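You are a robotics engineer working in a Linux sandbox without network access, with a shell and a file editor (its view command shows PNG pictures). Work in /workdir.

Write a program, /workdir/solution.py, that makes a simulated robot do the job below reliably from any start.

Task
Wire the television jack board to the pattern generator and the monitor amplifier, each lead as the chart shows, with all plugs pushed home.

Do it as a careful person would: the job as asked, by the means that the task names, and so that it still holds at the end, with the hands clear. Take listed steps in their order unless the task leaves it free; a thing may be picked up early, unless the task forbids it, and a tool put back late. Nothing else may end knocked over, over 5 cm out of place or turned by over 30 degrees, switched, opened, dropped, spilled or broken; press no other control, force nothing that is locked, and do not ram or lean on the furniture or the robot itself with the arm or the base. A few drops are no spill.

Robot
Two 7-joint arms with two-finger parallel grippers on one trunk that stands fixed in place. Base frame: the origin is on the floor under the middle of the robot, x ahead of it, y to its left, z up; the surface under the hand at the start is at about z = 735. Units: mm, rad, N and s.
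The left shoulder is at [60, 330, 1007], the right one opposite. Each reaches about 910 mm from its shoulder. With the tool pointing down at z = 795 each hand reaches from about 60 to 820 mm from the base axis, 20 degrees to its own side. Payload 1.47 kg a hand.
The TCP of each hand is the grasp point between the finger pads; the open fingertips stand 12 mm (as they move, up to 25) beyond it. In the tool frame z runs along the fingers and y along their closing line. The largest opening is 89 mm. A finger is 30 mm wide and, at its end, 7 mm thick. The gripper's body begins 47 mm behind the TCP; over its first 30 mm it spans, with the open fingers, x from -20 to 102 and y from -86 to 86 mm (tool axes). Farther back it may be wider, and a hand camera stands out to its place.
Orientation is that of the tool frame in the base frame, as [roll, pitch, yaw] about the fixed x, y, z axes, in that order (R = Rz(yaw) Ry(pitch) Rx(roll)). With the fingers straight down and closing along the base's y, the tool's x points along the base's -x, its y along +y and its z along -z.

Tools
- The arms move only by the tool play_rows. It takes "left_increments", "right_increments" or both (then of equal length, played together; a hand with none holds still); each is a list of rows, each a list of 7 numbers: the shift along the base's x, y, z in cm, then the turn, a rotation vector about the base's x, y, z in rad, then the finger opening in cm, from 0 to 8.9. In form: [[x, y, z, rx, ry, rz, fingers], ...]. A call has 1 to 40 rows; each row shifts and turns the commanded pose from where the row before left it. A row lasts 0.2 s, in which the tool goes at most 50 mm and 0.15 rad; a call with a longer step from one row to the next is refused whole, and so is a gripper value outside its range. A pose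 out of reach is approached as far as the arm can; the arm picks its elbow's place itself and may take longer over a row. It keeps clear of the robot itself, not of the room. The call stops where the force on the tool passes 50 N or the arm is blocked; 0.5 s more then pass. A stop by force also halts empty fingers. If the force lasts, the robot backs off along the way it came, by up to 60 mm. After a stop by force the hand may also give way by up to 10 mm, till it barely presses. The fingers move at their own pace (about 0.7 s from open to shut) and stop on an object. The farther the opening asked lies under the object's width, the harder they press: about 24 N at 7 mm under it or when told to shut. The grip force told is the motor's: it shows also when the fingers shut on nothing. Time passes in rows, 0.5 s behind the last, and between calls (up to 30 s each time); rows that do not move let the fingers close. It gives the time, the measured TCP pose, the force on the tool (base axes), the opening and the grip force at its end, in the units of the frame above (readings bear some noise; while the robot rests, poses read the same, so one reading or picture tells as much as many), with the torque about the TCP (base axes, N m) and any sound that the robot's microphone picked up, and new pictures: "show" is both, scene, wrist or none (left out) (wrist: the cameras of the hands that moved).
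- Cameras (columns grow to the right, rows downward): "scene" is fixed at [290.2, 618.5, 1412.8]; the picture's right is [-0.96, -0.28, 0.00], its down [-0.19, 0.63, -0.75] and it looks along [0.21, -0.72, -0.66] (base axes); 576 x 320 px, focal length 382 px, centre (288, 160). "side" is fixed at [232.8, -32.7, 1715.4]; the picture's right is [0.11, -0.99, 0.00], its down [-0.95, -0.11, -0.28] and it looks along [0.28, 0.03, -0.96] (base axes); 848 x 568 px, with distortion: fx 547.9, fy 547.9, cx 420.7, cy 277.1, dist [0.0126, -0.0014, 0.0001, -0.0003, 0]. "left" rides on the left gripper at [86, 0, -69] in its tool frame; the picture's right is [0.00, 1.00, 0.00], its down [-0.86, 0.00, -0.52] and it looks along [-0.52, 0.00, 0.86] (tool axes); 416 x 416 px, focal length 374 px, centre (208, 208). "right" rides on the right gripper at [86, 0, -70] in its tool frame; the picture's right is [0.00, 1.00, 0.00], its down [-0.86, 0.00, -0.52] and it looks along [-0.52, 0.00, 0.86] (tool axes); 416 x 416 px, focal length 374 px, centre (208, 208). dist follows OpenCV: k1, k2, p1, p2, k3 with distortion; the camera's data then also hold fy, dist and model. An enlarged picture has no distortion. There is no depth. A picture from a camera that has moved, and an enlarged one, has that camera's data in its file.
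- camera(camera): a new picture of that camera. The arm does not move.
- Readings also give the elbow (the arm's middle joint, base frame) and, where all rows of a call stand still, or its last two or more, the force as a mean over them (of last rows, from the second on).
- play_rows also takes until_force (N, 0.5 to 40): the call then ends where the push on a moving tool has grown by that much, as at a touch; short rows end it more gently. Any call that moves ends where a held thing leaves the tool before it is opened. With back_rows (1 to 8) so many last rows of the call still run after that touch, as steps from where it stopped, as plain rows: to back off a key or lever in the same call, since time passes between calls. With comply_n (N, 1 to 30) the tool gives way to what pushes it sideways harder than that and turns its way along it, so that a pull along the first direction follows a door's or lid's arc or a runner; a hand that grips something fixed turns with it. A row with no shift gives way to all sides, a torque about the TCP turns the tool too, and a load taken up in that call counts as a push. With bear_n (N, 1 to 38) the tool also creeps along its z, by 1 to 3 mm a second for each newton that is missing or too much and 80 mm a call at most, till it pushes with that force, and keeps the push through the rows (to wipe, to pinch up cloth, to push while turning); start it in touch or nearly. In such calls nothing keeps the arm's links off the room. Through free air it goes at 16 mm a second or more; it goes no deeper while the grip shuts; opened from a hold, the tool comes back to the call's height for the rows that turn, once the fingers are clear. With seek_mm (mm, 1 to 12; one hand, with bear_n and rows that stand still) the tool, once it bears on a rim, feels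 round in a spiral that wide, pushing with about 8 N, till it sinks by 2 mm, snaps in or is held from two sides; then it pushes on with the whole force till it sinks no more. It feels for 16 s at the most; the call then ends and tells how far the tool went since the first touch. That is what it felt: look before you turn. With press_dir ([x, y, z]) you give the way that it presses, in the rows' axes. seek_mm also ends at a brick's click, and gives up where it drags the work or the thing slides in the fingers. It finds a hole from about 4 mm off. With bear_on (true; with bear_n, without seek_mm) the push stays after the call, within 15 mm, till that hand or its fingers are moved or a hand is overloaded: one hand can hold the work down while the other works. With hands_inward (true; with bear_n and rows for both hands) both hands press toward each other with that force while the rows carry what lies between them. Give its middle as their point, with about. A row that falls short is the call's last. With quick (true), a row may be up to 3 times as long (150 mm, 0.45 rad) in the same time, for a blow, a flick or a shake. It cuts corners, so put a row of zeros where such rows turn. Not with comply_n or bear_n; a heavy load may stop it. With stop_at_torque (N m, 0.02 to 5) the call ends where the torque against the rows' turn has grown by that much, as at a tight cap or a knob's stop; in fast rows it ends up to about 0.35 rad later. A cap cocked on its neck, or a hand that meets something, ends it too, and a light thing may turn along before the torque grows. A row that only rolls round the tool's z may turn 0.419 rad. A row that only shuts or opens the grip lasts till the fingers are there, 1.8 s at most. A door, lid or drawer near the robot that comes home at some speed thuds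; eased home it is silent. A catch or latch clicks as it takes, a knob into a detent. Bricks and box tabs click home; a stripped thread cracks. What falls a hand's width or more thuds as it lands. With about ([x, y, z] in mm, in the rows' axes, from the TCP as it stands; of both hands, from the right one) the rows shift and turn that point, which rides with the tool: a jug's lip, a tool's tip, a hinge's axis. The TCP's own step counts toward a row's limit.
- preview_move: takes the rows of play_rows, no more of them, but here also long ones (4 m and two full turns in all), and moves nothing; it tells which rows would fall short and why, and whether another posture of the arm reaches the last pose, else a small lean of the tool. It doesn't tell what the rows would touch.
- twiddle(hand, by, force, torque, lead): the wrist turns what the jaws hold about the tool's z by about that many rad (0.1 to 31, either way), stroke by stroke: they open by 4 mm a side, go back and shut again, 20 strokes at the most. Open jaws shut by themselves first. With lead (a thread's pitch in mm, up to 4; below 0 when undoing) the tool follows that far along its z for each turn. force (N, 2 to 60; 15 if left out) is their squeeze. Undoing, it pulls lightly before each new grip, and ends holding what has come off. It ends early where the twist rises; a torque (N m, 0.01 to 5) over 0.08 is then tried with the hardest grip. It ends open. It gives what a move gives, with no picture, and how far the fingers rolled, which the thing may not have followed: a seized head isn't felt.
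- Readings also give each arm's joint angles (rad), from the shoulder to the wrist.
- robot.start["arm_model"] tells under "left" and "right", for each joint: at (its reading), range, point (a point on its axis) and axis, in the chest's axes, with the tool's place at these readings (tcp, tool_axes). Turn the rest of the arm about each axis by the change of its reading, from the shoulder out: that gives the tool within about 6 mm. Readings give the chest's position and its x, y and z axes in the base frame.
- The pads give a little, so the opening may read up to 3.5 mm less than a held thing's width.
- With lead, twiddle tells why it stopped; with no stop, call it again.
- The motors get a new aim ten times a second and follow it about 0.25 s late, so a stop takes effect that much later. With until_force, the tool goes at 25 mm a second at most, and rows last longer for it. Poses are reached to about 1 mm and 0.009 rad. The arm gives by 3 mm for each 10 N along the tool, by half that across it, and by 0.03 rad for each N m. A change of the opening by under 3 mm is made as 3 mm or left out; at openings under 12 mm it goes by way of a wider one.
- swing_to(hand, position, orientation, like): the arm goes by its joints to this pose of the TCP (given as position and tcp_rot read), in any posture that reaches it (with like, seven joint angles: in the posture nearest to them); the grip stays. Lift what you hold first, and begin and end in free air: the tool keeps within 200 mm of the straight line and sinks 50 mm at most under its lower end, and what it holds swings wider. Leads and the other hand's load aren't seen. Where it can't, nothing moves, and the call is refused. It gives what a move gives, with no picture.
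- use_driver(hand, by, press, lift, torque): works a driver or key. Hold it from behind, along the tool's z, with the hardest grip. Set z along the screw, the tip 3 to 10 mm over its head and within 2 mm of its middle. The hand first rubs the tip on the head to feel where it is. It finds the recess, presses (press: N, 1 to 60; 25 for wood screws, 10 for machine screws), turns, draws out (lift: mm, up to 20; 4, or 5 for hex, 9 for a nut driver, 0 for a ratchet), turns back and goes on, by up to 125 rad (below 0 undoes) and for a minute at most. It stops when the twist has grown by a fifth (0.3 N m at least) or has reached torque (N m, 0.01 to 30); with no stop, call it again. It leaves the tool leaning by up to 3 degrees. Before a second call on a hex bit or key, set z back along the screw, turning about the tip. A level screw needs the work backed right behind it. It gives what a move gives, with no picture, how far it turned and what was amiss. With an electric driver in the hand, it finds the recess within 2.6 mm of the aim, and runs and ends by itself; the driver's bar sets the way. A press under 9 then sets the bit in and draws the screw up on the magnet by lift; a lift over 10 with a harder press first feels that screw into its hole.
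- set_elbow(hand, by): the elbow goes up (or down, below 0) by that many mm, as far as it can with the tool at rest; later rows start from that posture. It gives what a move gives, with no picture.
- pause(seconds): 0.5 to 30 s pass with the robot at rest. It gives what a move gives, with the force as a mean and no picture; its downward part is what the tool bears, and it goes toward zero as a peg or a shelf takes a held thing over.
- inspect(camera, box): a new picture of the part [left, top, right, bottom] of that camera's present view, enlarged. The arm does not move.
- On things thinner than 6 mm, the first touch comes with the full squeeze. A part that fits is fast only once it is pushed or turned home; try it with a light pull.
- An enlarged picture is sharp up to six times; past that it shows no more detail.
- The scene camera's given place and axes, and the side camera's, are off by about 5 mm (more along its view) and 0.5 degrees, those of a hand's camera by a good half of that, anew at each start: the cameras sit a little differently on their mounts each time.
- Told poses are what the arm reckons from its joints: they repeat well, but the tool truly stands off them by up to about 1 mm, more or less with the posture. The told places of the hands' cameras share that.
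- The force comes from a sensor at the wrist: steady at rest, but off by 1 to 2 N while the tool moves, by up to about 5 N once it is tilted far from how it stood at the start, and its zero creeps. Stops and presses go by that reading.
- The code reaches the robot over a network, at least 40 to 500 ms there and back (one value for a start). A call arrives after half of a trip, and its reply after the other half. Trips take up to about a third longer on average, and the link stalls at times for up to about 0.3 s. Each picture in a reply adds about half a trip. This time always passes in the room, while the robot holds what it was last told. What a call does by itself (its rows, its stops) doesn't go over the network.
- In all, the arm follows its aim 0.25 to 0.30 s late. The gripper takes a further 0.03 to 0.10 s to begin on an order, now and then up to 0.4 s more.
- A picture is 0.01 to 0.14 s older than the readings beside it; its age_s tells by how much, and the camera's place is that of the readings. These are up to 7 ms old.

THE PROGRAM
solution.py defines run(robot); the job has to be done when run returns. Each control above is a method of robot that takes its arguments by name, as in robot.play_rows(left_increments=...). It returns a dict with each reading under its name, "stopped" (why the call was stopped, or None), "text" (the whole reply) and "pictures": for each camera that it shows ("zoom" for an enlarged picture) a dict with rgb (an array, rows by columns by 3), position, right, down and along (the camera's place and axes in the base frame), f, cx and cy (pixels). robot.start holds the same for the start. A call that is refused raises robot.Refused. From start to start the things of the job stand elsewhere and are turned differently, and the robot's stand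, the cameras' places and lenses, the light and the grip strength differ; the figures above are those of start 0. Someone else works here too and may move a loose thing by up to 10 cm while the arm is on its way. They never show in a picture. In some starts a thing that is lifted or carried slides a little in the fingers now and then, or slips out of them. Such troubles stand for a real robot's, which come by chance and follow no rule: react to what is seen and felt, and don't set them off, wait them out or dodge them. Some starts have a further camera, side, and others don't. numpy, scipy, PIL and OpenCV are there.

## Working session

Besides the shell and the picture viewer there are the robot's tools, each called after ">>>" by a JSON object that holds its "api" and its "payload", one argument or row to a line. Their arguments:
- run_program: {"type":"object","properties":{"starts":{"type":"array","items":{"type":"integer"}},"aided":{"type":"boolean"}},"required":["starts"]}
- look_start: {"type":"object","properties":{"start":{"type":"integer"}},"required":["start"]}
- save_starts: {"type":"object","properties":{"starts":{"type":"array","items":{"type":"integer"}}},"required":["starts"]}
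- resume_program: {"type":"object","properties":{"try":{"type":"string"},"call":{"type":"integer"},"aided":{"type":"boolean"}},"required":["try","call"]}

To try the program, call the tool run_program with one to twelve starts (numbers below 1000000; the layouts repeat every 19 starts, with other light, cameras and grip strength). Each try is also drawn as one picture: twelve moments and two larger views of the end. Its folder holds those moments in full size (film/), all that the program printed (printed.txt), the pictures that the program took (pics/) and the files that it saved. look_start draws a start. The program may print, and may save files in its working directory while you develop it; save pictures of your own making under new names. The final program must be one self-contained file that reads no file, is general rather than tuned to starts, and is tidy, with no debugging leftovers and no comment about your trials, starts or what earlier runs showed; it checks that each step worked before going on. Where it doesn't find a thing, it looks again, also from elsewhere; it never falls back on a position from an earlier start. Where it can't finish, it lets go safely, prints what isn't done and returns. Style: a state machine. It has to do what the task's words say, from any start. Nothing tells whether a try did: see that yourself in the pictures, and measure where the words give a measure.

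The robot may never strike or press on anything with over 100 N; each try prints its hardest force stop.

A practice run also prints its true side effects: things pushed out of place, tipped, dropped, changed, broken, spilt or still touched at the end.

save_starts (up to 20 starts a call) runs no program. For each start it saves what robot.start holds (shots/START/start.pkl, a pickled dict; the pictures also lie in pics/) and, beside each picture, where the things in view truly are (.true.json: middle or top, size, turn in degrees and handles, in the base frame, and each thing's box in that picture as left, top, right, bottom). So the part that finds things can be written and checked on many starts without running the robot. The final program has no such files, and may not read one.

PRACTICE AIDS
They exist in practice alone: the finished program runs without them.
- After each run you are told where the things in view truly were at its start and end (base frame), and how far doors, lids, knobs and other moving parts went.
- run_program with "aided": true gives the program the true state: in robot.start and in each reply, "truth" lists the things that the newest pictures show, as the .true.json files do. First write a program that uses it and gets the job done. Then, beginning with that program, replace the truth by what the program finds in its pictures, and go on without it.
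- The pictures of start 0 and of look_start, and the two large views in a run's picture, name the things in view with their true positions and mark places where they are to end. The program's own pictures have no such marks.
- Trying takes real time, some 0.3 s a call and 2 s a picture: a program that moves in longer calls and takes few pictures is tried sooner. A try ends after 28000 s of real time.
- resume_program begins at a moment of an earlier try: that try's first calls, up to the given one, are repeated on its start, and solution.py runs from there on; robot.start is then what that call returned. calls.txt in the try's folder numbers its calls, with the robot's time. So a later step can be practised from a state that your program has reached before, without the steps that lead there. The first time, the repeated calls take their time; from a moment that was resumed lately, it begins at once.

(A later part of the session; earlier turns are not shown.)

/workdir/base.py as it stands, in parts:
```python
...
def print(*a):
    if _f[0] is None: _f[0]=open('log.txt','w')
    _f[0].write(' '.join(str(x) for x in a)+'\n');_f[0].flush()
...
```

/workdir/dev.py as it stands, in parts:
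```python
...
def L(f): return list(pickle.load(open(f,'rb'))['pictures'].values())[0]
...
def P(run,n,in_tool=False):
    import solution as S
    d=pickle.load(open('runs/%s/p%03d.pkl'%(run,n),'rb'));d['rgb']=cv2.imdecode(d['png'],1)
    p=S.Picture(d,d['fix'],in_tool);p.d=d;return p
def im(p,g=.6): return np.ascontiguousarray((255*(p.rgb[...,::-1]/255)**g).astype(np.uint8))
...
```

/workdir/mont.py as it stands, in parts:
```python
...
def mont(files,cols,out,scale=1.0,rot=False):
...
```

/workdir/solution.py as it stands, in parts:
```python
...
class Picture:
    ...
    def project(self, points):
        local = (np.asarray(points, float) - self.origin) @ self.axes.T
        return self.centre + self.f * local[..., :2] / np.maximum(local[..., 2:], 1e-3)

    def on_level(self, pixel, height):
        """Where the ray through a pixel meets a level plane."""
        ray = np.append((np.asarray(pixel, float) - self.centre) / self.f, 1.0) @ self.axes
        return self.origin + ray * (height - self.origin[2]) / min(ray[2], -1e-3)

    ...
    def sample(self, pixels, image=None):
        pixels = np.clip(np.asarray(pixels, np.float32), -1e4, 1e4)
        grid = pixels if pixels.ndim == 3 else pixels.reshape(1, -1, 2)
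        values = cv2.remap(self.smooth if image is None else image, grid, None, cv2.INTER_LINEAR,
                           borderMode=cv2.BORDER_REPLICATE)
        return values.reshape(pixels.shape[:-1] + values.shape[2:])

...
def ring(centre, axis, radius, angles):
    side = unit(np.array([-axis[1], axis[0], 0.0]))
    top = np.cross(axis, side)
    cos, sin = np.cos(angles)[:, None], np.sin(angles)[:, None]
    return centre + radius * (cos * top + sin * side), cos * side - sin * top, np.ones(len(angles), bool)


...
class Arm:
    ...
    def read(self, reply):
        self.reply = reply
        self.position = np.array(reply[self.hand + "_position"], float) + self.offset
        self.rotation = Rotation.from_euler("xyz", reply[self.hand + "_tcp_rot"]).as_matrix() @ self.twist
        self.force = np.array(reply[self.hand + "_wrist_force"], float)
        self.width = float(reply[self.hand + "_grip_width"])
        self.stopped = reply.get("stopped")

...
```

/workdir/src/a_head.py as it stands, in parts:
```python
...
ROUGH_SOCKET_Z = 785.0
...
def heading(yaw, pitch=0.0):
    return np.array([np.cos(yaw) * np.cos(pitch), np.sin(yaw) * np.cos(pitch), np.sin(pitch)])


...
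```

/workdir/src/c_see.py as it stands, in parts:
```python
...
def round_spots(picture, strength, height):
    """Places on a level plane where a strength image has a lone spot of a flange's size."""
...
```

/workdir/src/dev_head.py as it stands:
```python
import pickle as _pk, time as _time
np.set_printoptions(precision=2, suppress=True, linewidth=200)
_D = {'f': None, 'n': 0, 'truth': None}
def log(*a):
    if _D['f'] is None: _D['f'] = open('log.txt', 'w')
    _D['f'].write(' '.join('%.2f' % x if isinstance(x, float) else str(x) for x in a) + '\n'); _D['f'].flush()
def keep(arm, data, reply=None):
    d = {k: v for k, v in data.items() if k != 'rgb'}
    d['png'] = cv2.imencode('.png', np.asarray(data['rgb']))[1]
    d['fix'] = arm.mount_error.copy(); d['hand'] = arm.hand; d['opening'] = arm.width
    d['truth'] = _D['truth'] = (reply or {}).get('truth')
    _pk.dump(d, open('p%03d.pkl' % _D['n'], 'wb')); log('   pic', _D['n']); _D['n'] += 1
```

```bash
cd /workdir && cat src/c_see.py src/d_arm.py
```

```text
# ---------------------------------------------------------------- sockets

class SocketRow:
    """Three sockets side by side. middle is the mouth of the middle one, yaw the way that a plug goes in."""

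    def __init__(self, middle, yaw, pitch, rings):
        self.middle, self.yaw, self.pitch = np.array(middle, float), float(yaw), pitch
        self.rings = rings
        self.panel_shade = 0.0

    def mouth(self, slot):
        return self.middle + slot * self.pitch * left_of(self.yaw)

    def outline(self, values, picture, filled=()):
        parts = []
        for slot in (-1, 0, 1):
            mouth = values[:3] + slot * self.pitch * left_of(values[3])
            points, tangents, seen = socket_outline(mouth, heading(values[3]), picture.origin)
            parts.append((points, tangents, seen & (points[:, 2] > mouth[2] + 4.2) if slot in filled else seen))
        return join(parts)

    def fitted(self, pictures, reach, depths=(0.0,), turns=(0.0,), filled=()):
        """This row fitted to pictures, and how well it fits. The first picture is searched for it."""
        ray = unit(self.middle - pictures[0].origin)
        starts = [np.append(self.middle + depth * ray, self.yaw + turn) for depth in depths for turn in turns]
        trials = [(best_shift(pictures[0], self.outline(start, pictures[0], filled), reach), start) for start in starts]
        (shift, _), start = max(trials, key=lambda trial: trial[0][1])
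        values, quality = fit_edges(lambda trial, picture: self.outline(trial, picture, filled),
                                    start + np.append(shift, 0.0), [8, 8, 8, 0.1], pictures, [1.5, 1.0, 0.7, 0.5, 0.3])
        return SocketRow(values[:3], values[3], self.pitch, self.rings), quality

    def flange_colour(self, picture, slot, radius=6.6):
        points = ring(self.mouth(slot) + SOCKET_LENGTH * heading(self.yaw), heading(self.yaw), radius,
                      np.linspace(-1.5, 1.5, 15))[0]
        return np.median(picture.sample(picture.project(points)), axis=0) + 6.0


def ring_colour(rgb):
    red, blue = np.log(rgb[0] / rgb[1]), np.log(rgb[2] / rgb[1])
    return "red" if red > 0.65 else "yellow" if blue < -0.65 else "white"


def round_spots(picture, strength, height):
    """Places on a level plane where a strength image has a lone spot of a flange's size."""
    peaks = (strength == cv2.dilate(strength, np.ones((9, 9), np.uint8))) & (strength > 0.25)
    spots = []
    for row, column in np.argwhere(peaks):
        place = picture.on_level((column, row), height)
        around = ring(place, heading(0.0), 16.0, np.linspace(0, 2 * np.pi, 24, endpoint=False))[0]
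        if picture.sample(picture.project(around), strength).max() < 0.7 * strength[row, column]:
            spots.append(place)
    return spots


def guess_socket_rows(picture):
    """Rows that a wide picture suggests: a red, a yellow and a white spot in line at a socket's pitch."""
    red, green, blue = np.log(picture.rgb + 12.0).transpose(2, 0, 1)
    maps = [np.clip(red - np.maximum(green, blue) - 0.3, 0, 1), np.clip(green - blue - abs(red - green) - 0.2, 0, 1)]
    reds, yellows = (round_spots(picture, cv2.GaussianBlur(image, (0, 0), 3.0), ROUGH_SOCKET_Z) for image in maps)
    rows = []
    for red_spot, yellow_spot in itertools.product(reds, yellows):
        for white_spot in ((red_spot + yellow_spot) / 2, 2 * red_spot - yellow_spot, 2 * yellow_spot - red_spot):
            spots = sorted(zip((red_spot, yellow_spot, white_spot), ("red", "yellow", "white")), key=lambda s: s[0][1])
            span = spots[2][0] - spots[0][0]
            yaw, pitch = np.arctan2(-span[0], span[1]), np.linalg.norm(span) / 2
            white, yellow = picture.sample(picture.project([white_spot, yellow_spot])) + 6.0
            if 23 < pitch < 38 and abs(yaw) < 0.7 and ring_colour(white) == "white" and white[1] > 0.7 * yellow[1]:
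                rings = {colour: slot for slot, (_, colour) in zip((-1, 0, 1), spots)}
                rows.append(SocketRow(spots[1][0] - 6.0 * heading(yaw), yaw, pitch, rings))
    return rows


def confirm_socket_row(guess, picture):
    """The guessed row fitted to an enlarged picture, or None where that shows no such sockets."""
    fits = []
    for pitch in (BOARD_PITCH, BOX_PITCH):
        middle = picture.origin + (guess.middle - picture.origin) * pitch / guess.pitch
        depths = np.linalg.norm(middle - picture.origin) * np.linspace(-0.06, 0.06, 5)
        row = SocketRow(middle, guess.yaw, pitch, guess.rings)
        row, _ = row.fitted([picture], 8.0, depths, np.linspace(-0.12, 0.12, 5))
        fits.append(row.fitted([picture], 2.0))
    row, quality = max(fits, key=lambda fit: fit[1])
    log('row', guess.middle, guess.pitch, '->', row.middle, row.yaw, row.pitch, [round(f[1], 2) for f in fits])  # DEV
    if quality < 0.45 or any(ring_colour(row.flange_colour(picture, slot)) != name for name, slot in row.rings.items()):
        return None
    white = row.rings["white"]
    row.panel_shade = row.flange_colour(picture, white, 11.0)[1] / row.flange_colour(picture, white)[1]
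    return row


def name_socket_rows(rows):
    """Tells the rows apart: the board has the two close-set ones, inputs on the left; the generator is the pale box."""
    board = sorted((row for row in rows if row.pitch == BOARD_PITCH), key=lambda row: -row.middle[1])
    boxes = sorted((row for row in rows if row.pitch == BOX_PITCH), key=lambda row: -row.panel_shade)
    if len(board) != 2 or len(boxes) != 2:
        return None
    return {"GENERATOR": boxes[0], "AV IN": board[0], "AV OUT": board[1], "MONITOR": boxes[1]}


# ---------------------------------------------------------------- leads on the mat

class Plug:
    """A plug by the middle of its body and the way that it points."""

    def __init__(self, colour, middle, yaw, pitch=0.0, score=0.0):
        self.colour, self.middle, self.yaw = colour, np.array(middle, float), wrap(float(yaw))
        self.pitch, self.score = float(pitch), score

    def at(self, place):
        return self.middle + (BODY_MIDDLE - place) * heading(self.yaw, self.pitch)


def patch(along, across):
    """Sample points on both sides of an axis."""
    return np.array([(a, side * b) for a in along for b in across for side in (-1, 1)], float)


def laid_out(points, middle, yaw):
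    """Sample points (along, across) placed at one or many middles."""
    return np.asarray(middle)[..., None, :2] + points @ np.array([heading(yaw)[:2], left_of(yaw)[:2]])


class TopView:
    """The mat from above at a millimetre a cell: how much of each cell has each lead's colour."""

    BODY = patch(range(-8, 9, 4), (1.5, 4.2))
    BOOT = np.vstack([patch((-13, -17), (2.5,)), patch((-21,), (1.2,))])
    CORD = patch((-28, -33), (0.3,))
    BESIDE = np.vstack([patch(range(-8, 9, 8), (9.5,)), patch((-18, -23), (6.8,)), patch((-29,), (5.5,))])
    SHELL = patch((13, 17), (2.0,))
    AHEAD = patch((23, 28, 33), (1.2,))

    def __init__(self, pictures, centre, half, height):
        self.corner, self.height = np.asarray(centre[:2]) - half, height
        x, y = np.meshgrid(*(self.corner[k] + np.arange(2 * half[k]) for k in (0, 1)))
        self.cells = np.stack([x, y, np.full_like(x, height)], axis=-1)
        self.shares = {name: np.zeros(x.shape, np.float32) for name in LEADS + ("mat",)}
        nearest = np.full(x.shape, np.inf)
        for picture in pictures:
            pixels = picture.project(self.cells)
            seen = picture.inside(pixels) & (picture.sample(pixels, picture.hidden) == 0)
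            blur = max(0.6, 0.5 * picture.scale(np.append(centre[:2], height)))
            shares = self.classify(picture.sample(pixels, cv2.GaussianBlur(picture.rgb, (0, 0), blur)), seen)
            distance = np.where(seen, np.abs(pixels - picture.size / 2).max(axis=-1), np.inf)
            for name, share in shares.items():
                self.shares[name][distance < nearest] = share[distance < nearest]
            nearest = np.minimum(nearest, distance)
        self.shares["lead"] = sum(self.shares[name] for name in LEADS)

    @staticmethod
    def classify(rgb, seen):
        logs = np.log(rgb + 6.0)
        hue, light = logs[..., ::2] - logs[..., 1:2], logs[..., 1]
        mat = seen & (np.abs(hue - [-0.15, -0.2]).max(axis=-1) < 0.16)
        if mat.sum() < 200:
            return {}
        hue = hue - np.median(hue[mat], axis=0)
        mat = (seen & (np.linalg.norm(hue, axis=-1) < 0.08)).astype(np.float32)
        weight = cv2.blur(mat, (61, 61)) + 1e-4
        hue = hue - cv2.blur(hue * mat[..., None], (61, 61)) / weight[..., None]
        light = light - (cv2.blur(light * mat, (61, 61)) + 1e-4 * np.median(light[seen])) / weight
        known = np.array(list(HUES.values()))
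        kind = np.argmax(hue @ unit(known).T, axis=-1)
        amount = (hue * known[kind]).sum(axis=-1) / (known[kind] ** 2).sum(axis=-1)
        shares = {name: (kind == k) * np.clip((amount - 0.25) / 0.4, 0, 1) for k, name in enumerate(HUES)}
        neutral = shares["grey"] * (amount < 2.5) * (light > -1.0)
        shares["white"] = neutral * np.clip((light - 0.08) / 0.12, 0, 1)
        shares["grey"] = neutral - shares["white"]
        shares["mat"] = 1 - sum(shares.values()) - (light <= -1.0)
        del shares["wood"]
        return shares

    def share(self, name, points):
        grid = (points - self.corner).astype(np.float32)
        values = cv2.remap(self.shares[name], grid.reshape(-1, grid.shape[-2], 2), None, cv2.INTER_LINEAR)
        return values.reshape(grid.shape[:-1])

    def plug_score(self, colour, middles, yaw):
        def mean(points, name=colour):
            return self.share(name, laid_out(points, middles, yaw)).mean(axis=-1)

        def filled(points):
            return 0.6 * mean(points) + 0.4 * mean(points, "lead")

        shell = 0.1 * (mean(self.SHELL, "lead") - 1) if colour == "grey" else -0.25 * mean(self.SHELL)
        return (0.65 * filled(self.BODY) + 0.25 * filled(self.BOOT) + 0.1 * filled(self.CORD)
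                - 0.6 * mean(self.BESIDE) - 0.25 * mean(self.AHEAD) + shell)

    def plugs(self, colour, allowed):
        """The plugs of a colour whose middles lie where allowed(points) holds, the clearest first."""
        thick = cv2.GaussianBlur(self.shares[colour], (0, 0), 4.0)
        peaks = (thick == cv2.dilate(thick, np.ones((13, 13), np.uint8))) & (thick > 0.45)
        shifts = np.array(list(itertools.product(np.arange(-10.5, 11, 1.5), repeat=2)))
        found = []
        for peak in self.cells[peaks]:
            if not allowed(peak):
                continue
            yaws = np.arange(-np.pi, np.pi, np.pi / 30)
            scores = np.array([self.plug_score(colour, peak[:2] + shifts, yaw) for yaw in yaws])
            turn, shift = np.unravel_index(np.argmax(scores), scores.shape)
            found.append(Plug(colour, peak + np.append(shifts[shift], 0.0), yaws[turn], score=scores.max()))
        plugs = []
        for plug in sorted(found, key=lambda plug: -plug.score):
            if plug.score > 0.62 and all(gap_to_plug(plug.middle, other) > 9 for other in plugs):
                plugs.append(plug)
        return plugs

    def follow_cord(self, plug, length):
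        """Places along the cord behind a plug, 4 mm apart, each with the yaw that leads on to the plug."""
        place, yaw = plug.at(PLUG_LENGTH), plug.yaw
        behind = patch((-3, -6, -9, -13), (0.6,))
        path = []
        for _ in range(int(length / 4)):
            turns = np.linspace(-0.45, 0.45, 13)
            shares = np.array([self.share(plug.colour, laid_out(behind, place, yaw + turn)).mean() for turn in turns])
            if shares.max() < 0.2:
                break
            yaw += turns[np.argmax(shares - 0.3 * np.abs(turns))]
            place = place - 4 * heading(yaw)
            path.append((place, yaw))
        return path


def gap_to_segment(points, a, b):
    """Distance seen from above."""
    offset, span = np.asarray(points)[..., :2] - a[:2], b[:2] - a[:2]
    share = np.clip(offset @ span / (span @ span), 0, 1)
    return np.linalg.norm(offset - share[..., None] * span, axis=-1)


def gap_to_plug(points, plug):
    return gap_to_segment(points, plug.at(0.0), plug.at(PLUG_LENGTH))


def plug_pose_outline(values, picture, frame=np.eye(3)):
    axis = frame @ heading(values[3], values[4])
    return plug_outline(values[:3] + BODY_MIDDLE * axis, axis, picture.origin)


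def fit_lying_plug(plug, pictures):
    """A plug that was seen from above, fitted to close pictures from two sides, and how well it fits."""
    start = np.append(plug.middle, [plug.yaw, 0.0])
    matrix, target = np.zeros((3, 3)), np.zeros(3)
    for picture in pictures:
        seen_at = plug.middle + best_shift(picture, plug_pose_outline(start, picture), 4.5)[0]
        ray = unit(seen_at - picture.origin)
        across = np.eye(3) - np.outer(ray, ray)
        matrix, target = matrix + across, target + across @ seen_at
    start[:3] = np.linalg.solve(matrix + 0.002 * np.eye(3), target + 0.002 * plug.middle)
    values, quality = fit_edges(plug_pose_outline, start, [3, 3, 3, 0.1, 0.1], pictures, [1.5, 1.0, 0.7, 0.5, 0.35])
    return Plug(plug.colour, values[:3], values[3], values[4]), quality


# ---------------------------------------------------------------- one arm

class Arm:
    """Moves one hand and takes its pictures. Its poses agree with the told places of its camera."""

    def __init__(self, robot, hand):
        self.robot, self.hand = robot, hand
        self.mount_error = np.zeros(6)
        self.opening = 89.0
        self.offset, self.twist = np.zeros(3), np.eye(3)
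        self.read(robot.start)
        self.home = self.position.copy()
        self.frame = robot.start["pictures"][hand]
        self.match_camera(self.frame)
        self.read(robot.start)

    def read(self, reply):
        self.reply = reply
        self.position = np.array(reply[self.hand + "_position"], float) + self.offset
        self.rotation = Rotation.from_euler("xyz", reply[self.hand + "_tcp_rot"]).as_matrix() @ self.twist
        self.force = np.array(reply[self.hand + "_wrist_force"], float)
        self.width = float(reply[self.hand + "_grip_width"])
        self.stopped = reply.get("stopped")

    def match_camera(self, data):
        axes = np.array([data["right"], data["down"], data["along"]], float)
        rotation = Rotation.from_matrix(axes.T @ CAMERA_AXES).as_matrix()
        self.offset = np.array(data["position"], float) - rotation @ CAMERA_PLACE - self.position
        self.twist = self.rotation.T @ rotation

    def rows(self, shift, turn=(0, 0, 0), step=40.0):
        count = int(max(1, np.ceil(np.linalg.norm(shift) / step), np.ceil(np.linalg.norm(turn) / 0.13)))
        row = [float(v) / count / 10 for v in shift] + [float(v) / count for v in turn] + [self.opening / 10]
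        return [row] * count

    def play(self, rows, **options):
        for first in range(0, len(rows), 40):
            self.read(self.robot.play_rows(**{self.hand + "_increments": rows[first:first + 40]}, **options))
            log(self.hand[0], 't=%.1f' % self.reply['t'], self.position.round(1), (Rotation.from_matrix(self.rotation @ FINGERS_DOWN).as_euler('ZYX') * 57.3).round(1), 'F', self.force, 'T', self.reply[self.hand + '_ft_torque'], 'w', self.width, self.reply[self.hand + '_grasp_force'], (self.stopped or '')[:90], {k: v for k, v in self.reply.items() if not k.startswith(('left', 'right', 'chest', 'stopped')) and k not in ('t', 'text', 'pictures', 'truth')} or '')  # DEV
            if self.stopped:
                return False
        return True

    def rows_to(self, position, rotation=None, step=40.0):
        turn = np.zeros(3) if rotation is None else Rotation.from_matrix(rotation @ self.rotation.T).as_rotvec()
        return self.rows(np.asarray(position, float) - self.position, turn, step)

    def move(self, position, rotation=None, step=40.0, **options):
        return self.play(self.rows_to(position, rotation, step), **options)

    def shift(self, by, step=40.0, **options):
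        return self.play(self.rows(np.asarray(by, float), step=step), **options)

    def grip(self, opening):
        self.opening = float(opening)
        return self.play(self.rows(np.zeros(3)) * 2)

    def look(self):
        data = self.robot.camera(camera=self.hand)["pictures"][self.hand]
        keep(self, data)  # DEV
        return Picture(data, self.mount_error)

    def zoom(self, point, half, in_tool=False):
        """An enlarged picture that reaches half (mm) to each side of a point."""
        local = np.asarray(point, float) if in_tool else self.rotation.T @ (point - self.position)
        view = Picture(self.frame, self.mount_error, in_tool=True)
        half = int(np.clip(half * view.scale(local), view.size[0] / 11.5, view.size.min() / 2))
        column, row = (int(v) for v in np.clip(view.project(local), half, view.size - half))
        reply = self.robot.inspect(camera=self.hand, box=[column - half, row - half, column + half, row + half])
        keep(self, reply["pictures"]["zoom"], reply)  # DEV
        return Picture(reply["pictures"]["zoom"], self.mount_error, in_tool)

    def calibrate(self):
        """Finds how the camera truly sits from the outline of the fingers at two openings."""
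        pictures, stance = [], {}
        error = np.zeros(6)
        for opening, (gap, reach) in FINGER_STANCES.items():
            self.grip(opening)
            if not pictures:
                whole = self.zoom([0, 0, 0], 200, in_tool=True)
                points, tangents, seen = join([finger_outline(gap, reach, side) for side in (-1, 1)])
                trials = [(best_shift(whole, (points + depth * whole.axes[2], tangents, seen), 9.0), depth)
                          for depth in np.arange(-13.5, 14, 1.5)]
                (shift, _), depth = max(trials, key=lambda trial: trial[0][1])
                error[:3] = self.mount_error[:3] - whole.axes @ shift - [0, 0, depth]
                self.mount_error = error
            for side in (-1, 1):
                pictures.append(self.zoom([2, side * (gap / 2 + 5), reach - 7], 22, in_tool=True))
                stance[pictures[-1]] = finger_outline(gap, reach, side)

        def outline(values, picture):
            picture.correct(values)
            return stance[picture]

        self.mount_error, quality = fit_edges(outline, error, [3, 3, 5, 0.005, 0.005, 0.005], pictures,
                                              [1.5, 1.0, 0.6, 0.4, 0.3], prior=np.zeros(6))
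        log('calib', self.hand, self.mount_error * [1, 1, 1, 1e3, 1e3, 1e3], quality)  # DEV
        return quality > 0.7
```

```bash
cd /workdir && cat dev.py mont.py t_find.py && cat src/x2.py
```

```text
import numpy as np,cv2,pickle
from scipy.spatial.transform import Rotation as Rot
from mont import mont
np.set_printoptions(precision=2,suppress=True,linewidth=180)
def L(f): return list(pickle.load(open(f,'rb'))['pictures'].values())[0]
def ray(p,u,v):
    d=p['along']+p['right']*(u-p['cx'])/p['f']+p['down']*(v-p['cy'])/p['f'];return d/np.linalg.norm(d)
def tri(obs):
    A=np.zeros((3,3));b=np.zeros(3)
    for p,u,v in obs:
        d=ray(p,u,v);M=np.eye(3)-np.outer(d,d);A+=M;b+=M@p['position']
    return np.linalg.solve(A,b)
def proj(p,X):
    d=np.array(X)-p['position'];z=d@p['along']
    return np.stack([p['cx']+p['f']*(d@p['right'])/z,p['cy']+p['f']*(d@p['down'])/z],-1)
def P(run,n,in_tool=False):
    import solution as S
    d=pickle.load(open('runs/%s/p%03d.pkl'%(run,n),'rb'));d['rgb']=cv2.imdecode(d['png'],1)
    p=S.Picture(d,d['fix'],in_tool);p.d=d;return p
def im(p,g=.6): return np.ascontiguousarray((255*(p.rgb[...,::-1]/255)**g).astype(np.uint8))
def dots(i,p,o,c=(255,0,255)):
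    for u,s in zip(p.project(o[0]),o[2]):
        if s and p.inside(u): cv2.circle(i,tuple(int(round(a)) for a in u),1,c,-1)
    return i
import sys,cv2,numpy as np
def mont(files,cols,out,scale=1.0,rot=False):
    ims=[cv2.imread(f) if isinstance(f,str) else f for f in files]
    ims=[cv2.resize(i,None,fx=scale,fy=scale,interpolation=cv2.INTER_AREA if scale<1 else cv2.INTER_CUBIC) for i in ims]
    if rot: ims=[i[::-1,::-1] for i in ims]
    h=max(i.shape[0] for i in ims);w=max(i.shape[1] for i in ims)
    rows=(len(ims)+cols-1)//cols
    M=np.zeros((rows*h,cols*w,3),np.uint8)
    for k,i in enumerate(ims): M[k//cols*h:k//cols*h+i.shape[0],k%cols*w:k%cols*w+i.shape[1]]=i
    cv2.imwrite(out,M)
if __name__=='__main__':
    mont(sys.argv[4:],int(sys.argv[2]),sys.argv[1],float(sys.argv[3]))
from dev import *
import solution as S,json,time
for s in range(20):
    d=pickle.load(open('shots/%d/start.pkl'%s,'rb'))
    th={}
    for c in ('side','scene','left','right'):
        for t in json.load(open('shots/%d/pics/000_%s.true.json'%(s,c)))['things']: th[t['name'],tuple(t['centre'])]=t
    pl=[(k[0].split()[0],np.array(k[1])) for k in th if 'plug' in k[0]]
    pl+=[('blue',c-[0,108,0]) for n,c in pl if n=='white']
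    o=np.mean([c for n,c in pl],0)
    pics=[S.Picture(d['pictures'][h],np.zeros(6)) for h in ('left','right')]
    t=time.time()
    out=' '.join('(%d %d %.0f %.0f)'%(*(r.middle-o)[:2],r.yaw*57,r.pitch) for p in pics for r in S.guess_socket_rows(p))
    tv=S.TopView(pics,o-[90,0,0],np.array([170,420]),752)
    f=[p for c in S.LEADS for p in tv.plugs(c,lambda q:q[0]<o[0]+50)]
    e=[min(np.linalg.norm(p.middle-c) for n,c in pl if n==p.colour) for p in f]
    print(s,out,'|',len(f),'err %.1f yaw %.0f score %.2f'%(max(e),max(abs(p.yaw) for p in f)*57,min(p.score for p in f)),'%.1fs'%(time.time()-t))
def measure(arm,c,pitch):
    arm.opening=89.;arm.move(c+[-38,0,25],tool_rotation())
    ax=heading(0)
    pics=[arm.zoom(c+[4,k*pitch,0],13) for k in (-1,0,1)]
    def ol(v,p): return join([socket_outline(v[:3]+k*pitch*left_of(v[3]),heading(v[3]),p.origin) for k in (-1,0,1)])
    v=np.r_[c,0];v[:3]+=best_shift(pics[1],ol(v,pics[1]),3)[0]
    v,q=fit_edges(ol,v,[3,3,3,.05],pics,[1,.5,.3]);log('socket',v,v[3]*57.3,q);return v
def held(arm,v=None):
    v=np.array([-24,0,19.3,0,0.]) if v is None else v.copy()
    p=arm.zoom([-3,0,17],24,True)
    def ol(v,p): return plug_outline(v[:3],FINGERS_DOWN@heading(v[3],v[4]),p.origin)
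    v[:3]+=best_shift(p,ol(v,p),3)[0]
    v,q=fit_edges(ol,v,[3,3,3,.05,.1],[p],[1,.6,.4,.3]);log('held',v[:3],v[3:]*57.3,q);return v
def settle(arm,p,R):
    for i in range(4):
        arm.move(p,R)
        if np.linalg.norm(arm.position-p)<.25: break

def pick(A,x,y,g):
    A.opening=40.;A.move([x+5,y,800],tool_rotation())
    p=A.zoom(np.array([x,y,752.]),35)
    def ol(v,p): return plug_outline(v[:3],heading(v[3],v[4]),p.origin)
    v=np.array([x+20,y,752.,0,0]);v[:3]+=best_shift(p,ol(v,p),7)[0]
    v[:3]=p.origin+(v[:3]-p.origin)*(751.5-p.origin[2])/(v[2]-p.origin[2])
    v,q=fit_edges(ol,v,[3,3,.3,.05,.02],[p],[1,.6,.4,.3]);log('plug',v[:3],v[3:]*57.3,q)
    A.opening=22.;A.move(v[:3]+[-24,0,32]);A.shift([0,0,-20],step=2,until_force=4);A.shift([0,0,1.5]);A.grip(g)
    h0=A.rotation.T@(v[:3]-A.position);A.shift([0,0,35],step=10);held(A);return h0
def view(robot):
    robot.inspect(camera='side',box=[200,120,680,440]);robot.inspect(camera='scene',box=[80,90,420,320])
def run(robot):
    A=Arm(robot,'left')
    A.move([400,165,860],tool_rotation());A.calibrate()
    s=measure(A,np.array([584,173,786.]),32)
    s2=measure(A,np.array([583.5,29.7,785.4]),28)
    h0=pick(A,522,164,2)
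    R=tool_rotation(s[3]);ax=heading(s[3]);m=s[:3]+32*left_of(s[3])
    still=A.rows(np.zeros(3))
    for k,off in enumerate(([0,0,0],[0,0,0],[0,0,0],[0,3,0],[0,0,3.5],[0,-1,-3.5],[0,0,0])):
        log('OFFSET',off)
        t=m-R@h0+off
        settle(A,t-7*ax,R)
        if k==1: A.play(still*15,bear_n=24,press_dir=list(ax))
        elif k==2: A.shift(25*ax,step=1.5,comply_n=2,until_force=24)
        else: A.play(still*3,bear_n=24,press_dir=list(ax),seek_mm=5)
        log('      depth',(A.position-t).round(1))
        if k==0: log(A.reply['text'][-300:])
        held(A)
        if k<6: A.shift(-25*ax,step=3)
    A.shift(A.force*.3);A.grip(17);A.shift([0,0,40])
    A.move([400,330,1000]);view(robot)
    for x,y,k in ((522,56,-1),(522,120,1),(522,12,0)):
        h0=pick(A,x,y,.5)
        R=tool_rotation(s2[3]);ax=heading(s2[3]);t=s2[:3]+k*28*left_of(s2[3])-R@h0
        A.shift([0,0,25]);A.move(t-7*ax+[0,0,25],R)
        settle(A,t-7*ax,R);A.play(A.rows(np.zeros(3))*3,bear_n=24,press_dir=list(ax),seek_mm=5);log('      depth',(A.position-t).round(1))
        A.shift(A.force*.3);A.grip(17);A.look();A.shift([0,0,40],step=5)
        A.move([400,330,1000]);view(robot)
```

View /workdir/start0/pics/000_side.png

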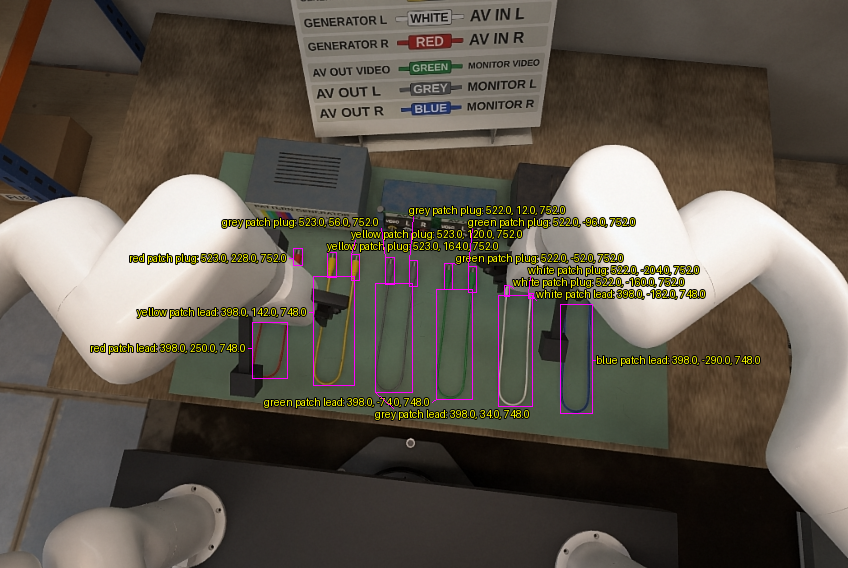

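```bash
cd /workdir && python3 mont.py v/a.png 4 1.0 shots/0/pics/000_left.png shots/0/pics/000_right.png shots/2/pics/000_left.png shots/2/pics/000_right.png shots/5/pics/000_left.png shots/5/pics/000_right.png shots/7/pics/000_left.png shots/7/pics/000_right.png; ls runs/003_start0 runs/003_start0/pics | head -60; python3 -c "
import pickle
for s in range(20):
    d=pickle.load(open('shots/%d/start.pkl'%s,'rb'))
    print(s,d['left_position'],d['right_position'],list(d['pictures']))
"
```

```text
runs/003_start0:
calls.txt
film
film.png
left_f13.pkl
left_f13a.pkl
left_f13b.pkl
left_f35.pkl
left_f35a.pkl
left_f35b.pkl
left_f60.pkl
left_f60a.pkl
left_f60b.pkl
left_f89.pkl
left_f89a.pkl
left_f89b.pkl
left_v00.pkl
left_v01.pkl
left_v02.pkl
left_v03.pkl
left_v04.pkl
left_v05.pkl
left_v06.pkl
left_v07.pkl
left_v08.pkl
left_v09.pkl
left_v10.pkl
left_v11.pkl
left_v12.pkl
left_v13.pkl
left_v14.pkl
left_v15.pkl
pics
printed.txt
right_f13.pkl
right_f13a.pkl
right_f13b.pkl
right_f35.pkl
right_f35a.pkl
right_f35b.pkl
right_f60.pkl
right_f60a.pkl
right_f60b.pkl
right_f89.pkl
right_f89a.pkl
right_f89b.pkl
right_v00.pkl
right_v01.pkl
right_v02.pkl
right_v03.pkl
right_v04.pkl
right_v05.pkl
right_v06.pkl
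right_v07.pkl
right_v08.pkl
right_v09.pkl
right_v10.pkl
right_v11.pkl
right_v12.pkl
right_v13.pkl
0 [363.8, 142.9, 1085.4] [434.8, -160.5, 1063.3] ['scene', 'right', 'left', 'side']
1 [412.3, 210.0, 1027.4] [369.5, -129.2, 1087.7] ['scene', 'right', 'left', 'side']
2 [480.4, 232.8, 999.6] [439.1, -147.4, 1065.7] ['scene', 'right', 'left', 'side']
3 [372.1, 121.5, 1081.1] [487.1, -218.8, 999.0] ['scene', 'right', 'left', 'side']
4 [432.8, 166.4, 1037.5] [404.0, -226.4, 1095.4] ['scene', 'right', 'left', 'side']
5 [384.1, 257.8, 1073.7] [442.6, -134.9, 1051.9] ['scene', 'right', 'left', 'side']
6 [512.0, 98.4, 1017.6] [388.4, -251.8, 1071.2] ['scene', 'right', 'left', 'side']
7 [383.1, 80.7, 1089.3] [473.7, -323.7, 1001.4] ['scene', 'right', 'left', 'side']
8 [423.7, 186.4, 1071.1] [441.8, -137.8, 1063.2] ['scene', 'right', 'left', 'side']
9 [388.5, 250.2, 1049.2] [452.1, -96.7, 1042.6] ['scene', 'right', 'left', 'side']
10 [456.3, 81.1, 1033.7] [408.9, -343.3, 1032.3] ['scene', 'right', 'left', 'side']
11 [432.0, 165.8, 1034.8] [481.4, -247.6, 1015.3] ['scene', 'right', 'left', 'side']
12 [382.5, 85.1, 1075.2] [476.0, -281.3, 1013.8] ['scene', 'right', 'left', 'side']
13 [361.5, 148.9, 1082.3] [415.0, -205.7, 1077.6] ['scene', 'right', 'left', 'side']
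14 [379.8, 94.2, 1089.1] [426.2, -330.0, 1034.8] ['scene', 'right', 'left', 'side']
15 [421.7, 190.1, 1012.7] [424.6, -185.7, 1061.0] ['scene', 'right', 'left', 'side']
16 [373.5, 116.0, 1091.0] [443.1, -214.8, 1004.8] ['scene', 'right', 'left', 'side']
17 [442.2, 250.4, 1016.7] [376.0, -108.6, 1087.5] ['scene', 'right', 'left', 'side']
18 [366.2, 135.8, 1102.9] [422.0, -190.6, 1052.8] ['scene', 'right', 'left', 'side']
19 [425.1, 183.1, 1034.2] [355.9, -164.8, 1096.1] ['scene', 'right', 'left', 'side']
```

View /workdir/v/a.png

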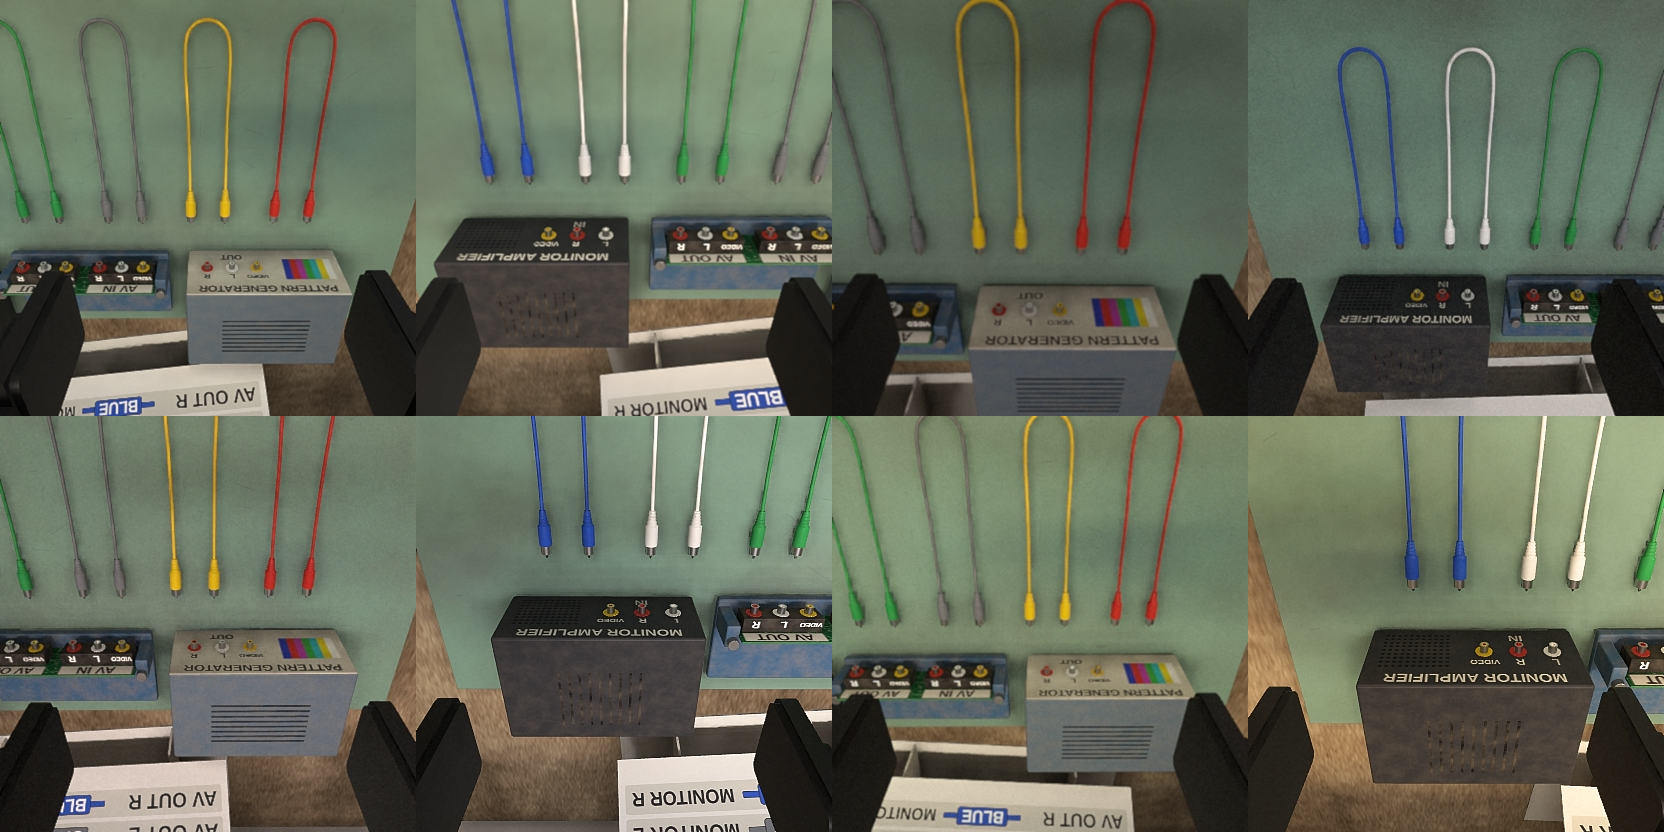

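```bash
cd /workdir && cat > t_spot.py <<'E'
from dev import *
ims=[]
for s in (0,2,5,7,11,13):
    d=pickle.load(open('shots/%d/start.pkl'%s,'rb'))
    rgb=np.asarray(d['pictures']['left']['rgb'],np.float32)
    r,g,b=np.log(cv2.GaussianBlur(rgb,(0,0),0.8)+12).transpose(2,0,1)
    R=r-np.maximum(g,b);Y=np.minimum(r,g)-b-np.maximum(r-g-0.25,0)
    o=np.stack([0*R,np.clip(Y,0,1),np.clip(R,0,1)],-1)*255
    ims.append(o.astype(np.uint8)[170:400])
mont(ims,3,'v/a.png',1.3)
E
python3 t_spot.py
```

```text
(no output)
```

View /workdir/v/a.png

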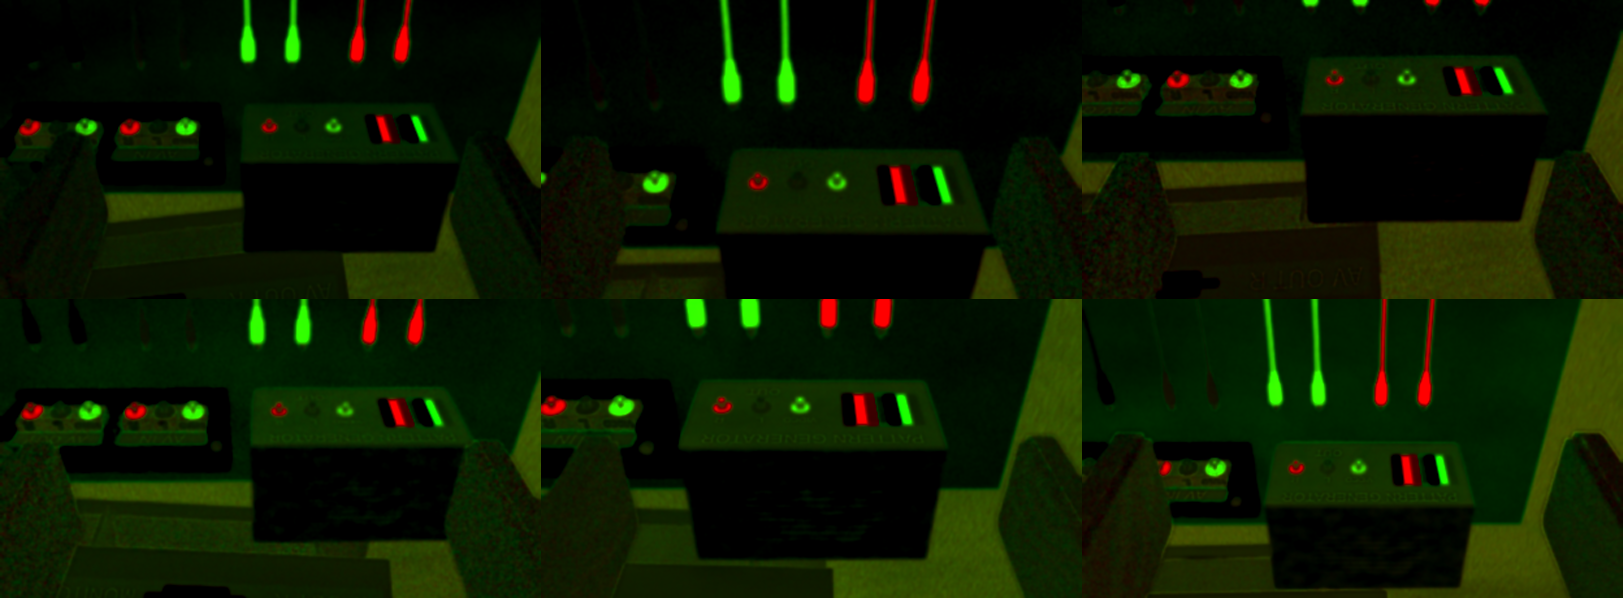

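```bash
cd /workdir && grep -n -i -B4 "socket" runs/007_start0/log.txt | cut -c1-150 | head -30; python3 -c "
from dev import *
mont([im(P('007_start0',n)) for n in range(5,11)],6,'v/a.png',0.5)
print(P('007_start0',5).rgb.shape)"
```

```text
10-l t=8.0 [545.1 173.5 810.2] [ 0.3 -0.1 -0.2] F [-0.4 -0.2  0.1] T [0.04, -0.05, 0.0] w 88.90 0.10  
11-   pic 5
12-   pic 6
13-   pic 7
14:socket [583.75 172.56 785.87  -0.01] -0.43 0.99
15-l t=10.2 [545.9  29.5 811.3] [-0.1 -0.1  0.2] F [ 0.6  0.7 -0.6] T [-0.09, 0.08, 0.0] w 88.90 0.00  
16-   pic 8
17-   pic 9
18-   pic 10
19:socket [583.59  29.72 785.61  -0.  ] -0.21 1.00
(416, 416, 3)
```

View /workdir/v/a.png

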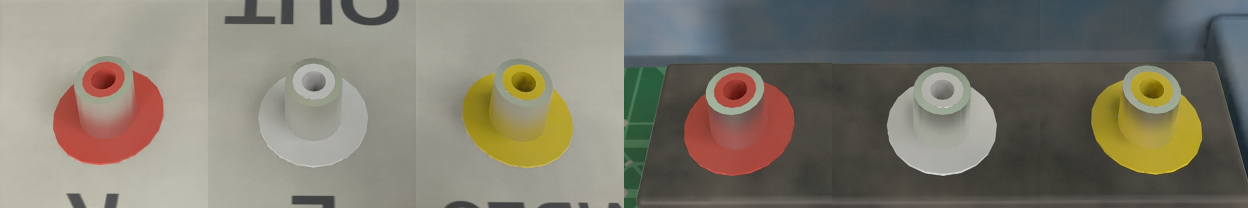

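```bash
cd /workdir && python3 - <<'E'
import re
s=open('src/c_see.py').read()
a=s.index('def round_spots');b=s.index('    rows = []\n    for red_spot')
s=s[:a]+'''def round_spots(picture, image):
    """Places at the sockets' level where an image has a lone spot of a flange's size."""
    scale = picture.scale(picture.on_level(picture.size / 2, ROUGH_SOCKET_Z))
    strength = cv2.GaussianBlur(np.clip(image / np.median(picture.rgb), 0, 2), (0, 0), 3.5 * scale)
    peaks = (strength == cv2.dilate(strength, np.ones((13, 13), np.uint8))) & (strength > 0.12)
    spots = []
    for row, column in np.argwhere(peaks):
        place = picture.on_level((column, row), ROUGH_SOCKET_Z)
        around = ring(place, heading(0.0), 16.0, np.linspace(0, 2 * np.pi, 24, endpoint=False))[0]
        if picture.sample(picture.project(around), strength).max() < 0.75 * strength[row, column]:
            spots.append(place)
    return spots


def guess_socket_rows(picture):
    """Rows that a wide picture suggests: a red, a yellow and a white spot in line at a socket's pitch."""
    red, green, blue = picture.rgb.transpose(2, 0, 1)
    reds = round_spots(picture, red - 1.3 * np.maximum(green, blue))
    yellows = round_spots(picture, np.minimum(red, green) - 1.2 * blue)
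'''+s[b:]
open('src/c_see.py','w').write(s)
E
cat > build.sh <<'E'
#!/bin/bash
# build.sh dev|final [extra files]
cd /workdir
m=$1; shift
if [ "$m" = dev ]; then cat src/a_head.py src/dev_head.py src/[b-h]_*.py "$@" > solution.py
else cat src/a_head.py src/[b-h]_*.py | grep -v '# DEV$' > solution.py; fi
python3 -c "import ast;ast.parse(open('solution.py').read())"
E
chmod +x build.sh; ./build.sh dev; python3 t_find.py
```

```text
0 (62 194 -0 31) (62 -42 1 28) (62 52 1 28) (68 -192 -0 33) (69 -47 -0 29) (68 50 1 28) | 12 err 5.1 yaw 0 score 0.93 0.7s
1 (64 192 1 32) (65 47 1 28) (65 -191 -0 32) (65 -46 -0 29) (64 53 4 25) | 12 err 3.2 yaw 0 score 0.97 0.6s
2 (67 192 1 33) (70 -195 -3 31) (70 -51 -0 28) | 13 err 57.0 yaw 179 score 0.77 0.8s
3 (63 -48 -0 26) (63 51 -0 26) (63 193 1 30) (63 -190 -2 32) | 12 err 4.0 yaw 0 score 0.93 0.6s
4 (65 48 -0 26) (66 191 -0 31) (67 -196 -0 31) (68 -49 2 26) | 12 err 4.5 yaw 0 score 0.96 0.6s
5 (71 49 -2 26) (70 193 1 30) (70 250 -3 27) (72 276 2 36) (71 312 2 36) (69 -194 -2 31) (68 -53 1 25) | 12 err 7.0 yaw 6 score 0.83 0.6s
6 (65 192 1 32) (67 47 1 28) (67 -192 -0 31) (68 -47 2 27) | 12 err 4.6 yaw 0 score 0.95 0.6s
7 (66 189 0 32) (68 -54 -2 25) (67 47 0 27) (64 -193 -2 32) | 12 err 5.3 yaw 0 score 0.92 0.6s
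8 (65 50 -0 28) (65 193 1 30) (66 -53 -0 30) (68 -198 -3 28) | 12 err 5.7 yaw 0 score 0.95 0.6s
9 (64 191 -0 32) (65 47 2 29) (58 13 4 38) (61 -195 0 32) (61 -51 0 28) | 12 err 4.7 yaw 0 score 0.92 0.6s
10 (68 52 -0 28) (70 195 -0 32) (66 -194 -2 32) (65 -51 2 27) | 12 err 6.6 yaw 0 score 0.96 0.6s
11 (70 193 1 32) (59 -188 -0 32) (59 -47 3 25) | 12 err 7.6 yaw 0 score 0.98 0.6s
12 (71 191 2 32) (73 45 2 29) (68 -191 -0 32) (67 -47 1 28) | 12 err 6.5 yaw 0 score 0.95 0.6s
13 (66 50 -2 26) (66 192 2 32) (67 -191 -3 32) (66 -48 2 27) (65 47 6 24) | 12 err 4.5 yaw 0 score 0.95 0.7s
14 (74 44 0 28) (74 191 0 32) (68 -191 -3 32) (65 -49 7 24) | 12 err 8.8 yaw 0 score 0.96 0.7s
15 (70 190 -0 33) (72 45 -0 28) (64 -194 -3 31) | 12 err 8.2 yaw 0 score 0.94 0.7s
16 (-32 210 2 30) (67 53 0 28) (66 194 2 31) (65 -188 -3 33) | 12 err 6.4 yaw 0 score 0.89 0.7s
17 (62 191 1 32) (66 -45 -0 29) (68 -190 -0 31) | 12 err 6.1 yaw 0 score 0.94 0.7s
18 (66 -54 -0 27) (66 45 -0 26) (66 185 -0 31) (64 -194 -0 26) (64 -48 3 25) | 12 err 6.9 yaw 0 score 0.95 0.6s
19 (75 51 -2 26) (75 196 -0 32) (67 -197 -0 30) (68 -51 2 27) (69 51 -0 28) | 12 err 11.2 yaw 0 score 0.97 0.6s
```

```bash
cd /workdir && sed -n '/^def run/,$p' src/x1.py; grep -n -B14 -A3 "snap" runs/006_start0/log.txt | cut -c1-140 | head -60
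```

```text
def run(robot):
    A=Arm(robot,'left')
    A.move([400,165,860],tool_rotation());A.calibrate()
    s=measure(A,np.array([584,173,786.]),32)
    A.opening=40.;A.move([545,164,795],tool_rotation())
    p=A.zoom(np.array([522,164,752.]),28)
    def ol(v,p): return plug_outline(v[:3],heading(v[3],v[4]),p.origin)
    v=np.array([542.3,164,752.4,0,0]);v[:3]+=best_shift(p,ol(v,p),3)[0]
    v,q=fit_edges(ol,v,[3,3,3,.05,.02],[p],[1,.6,.4,.3]);log('plug',v[:3],v[3:]*57.3,q)
    A.opening=22.;A.move(v[:3]+[-24,0,32]);A.shift([0,0,-20],step=2,until_force=4);A.shift([0,0,1.5]);A.grip(0)
    log('expected',A.rotation.T@(v[:3]-A.position));h0=A.rotation.T@(v[:3]-A.position)
    held(A);A.shift([0,0,35],step=10);held(A)
    R=tool_rotation(s[3]);ax=heading(s[3]);m=s[:3]+32*left_of(s[3])
    for off in ([0,0,0],[0,1,0],[0,0,1],[0,0,-1],[0,-2,0],[0,0,2],[0,0,-2],[0,3,0]):
        log('OFFSET',off)
        t=m-R@h0+off
        settle(A,t-8*ax,R);held(A)
        for i in range(18):
            A.shift(1.5*ax);log('      depth',(A.position-t).round(1))
            if A.force[0]<-24: break
        held(A)
        if off==[0,0,0]:
            robot.inspect(camera='scene',box=[190,190,250,250]);log(A.reply['text'])
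        A.shift(-1.5*(i+1)*ax,step=3)
```

```bash
cd /workdir && python3 -c "
from dev import *
import glob
fs=sorted(glob.glob('runs/003_start0/left_v*.pkl'))
ims=[]
for f in fs:
    d=pickle.load(open(f,'rb'));p=L(f);ims.append(np.ascontiguousarray(p['rgb'][::-1,::-1,::-1]));print(f[-7:],np.array(p['position']),np.array(p['along']),round(p['f']))
mont(ims,8,'v/a.png',0.5)"
```

```text
v00.pkl [451.4 165.9 869.1] [ 0.86 -0.   -0.5 ] 374
v01.pkl [473.6 105.4 879.8] [ 0.67  0.46 -0.59] 374
v02.pkl [471.8 225.6 880.1] [ 0.67 -0.45 -0.59] 374
v03.pkl [501.3 243.6 959.9] [ 0.32 -0.51 -0.8 ] 374
v04.pkl [493.9  94.2 960.4] [ 0.37  0.47 -0.8 ] 374
v05.pkl [485.  165.  960.1] [ 0.39  0.   -0.92] 374
v06.pkl [448.  165.9 841.3] [ 0.75 -0.   -0.67] 374
v07.pkl [474.6 165.5 883.4] [ 0.52  0.   -0.85] 374
v08.pkl [475.  190.8 883.9] [ 0.51 -0.   -0.86] 374
v09.pkl [475.  141.  884.3] [ 0.51 -0.   -0.86] 374
v10.pkl [483.4 166.  919.1] [ 0.52 -0.01 -0.85] 374
v11.pkl [444.2 164.8 868.4] [ 0.52  0.   -0.85] 374
v12.pkl [458.4  30.6 870.2] [ 0.75  0.   -0.67] 374
v13.pkl [473.7  56.2 884.5] [ 0.52 -0.01 -0.85] 374
v14.pkl [475.2   5.9 883.4] [ 0.52  0.   -0.86] 374
v15.pkl [484.4  30.9 919.4] [ 0.51 -0.   -0.86] 374
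```

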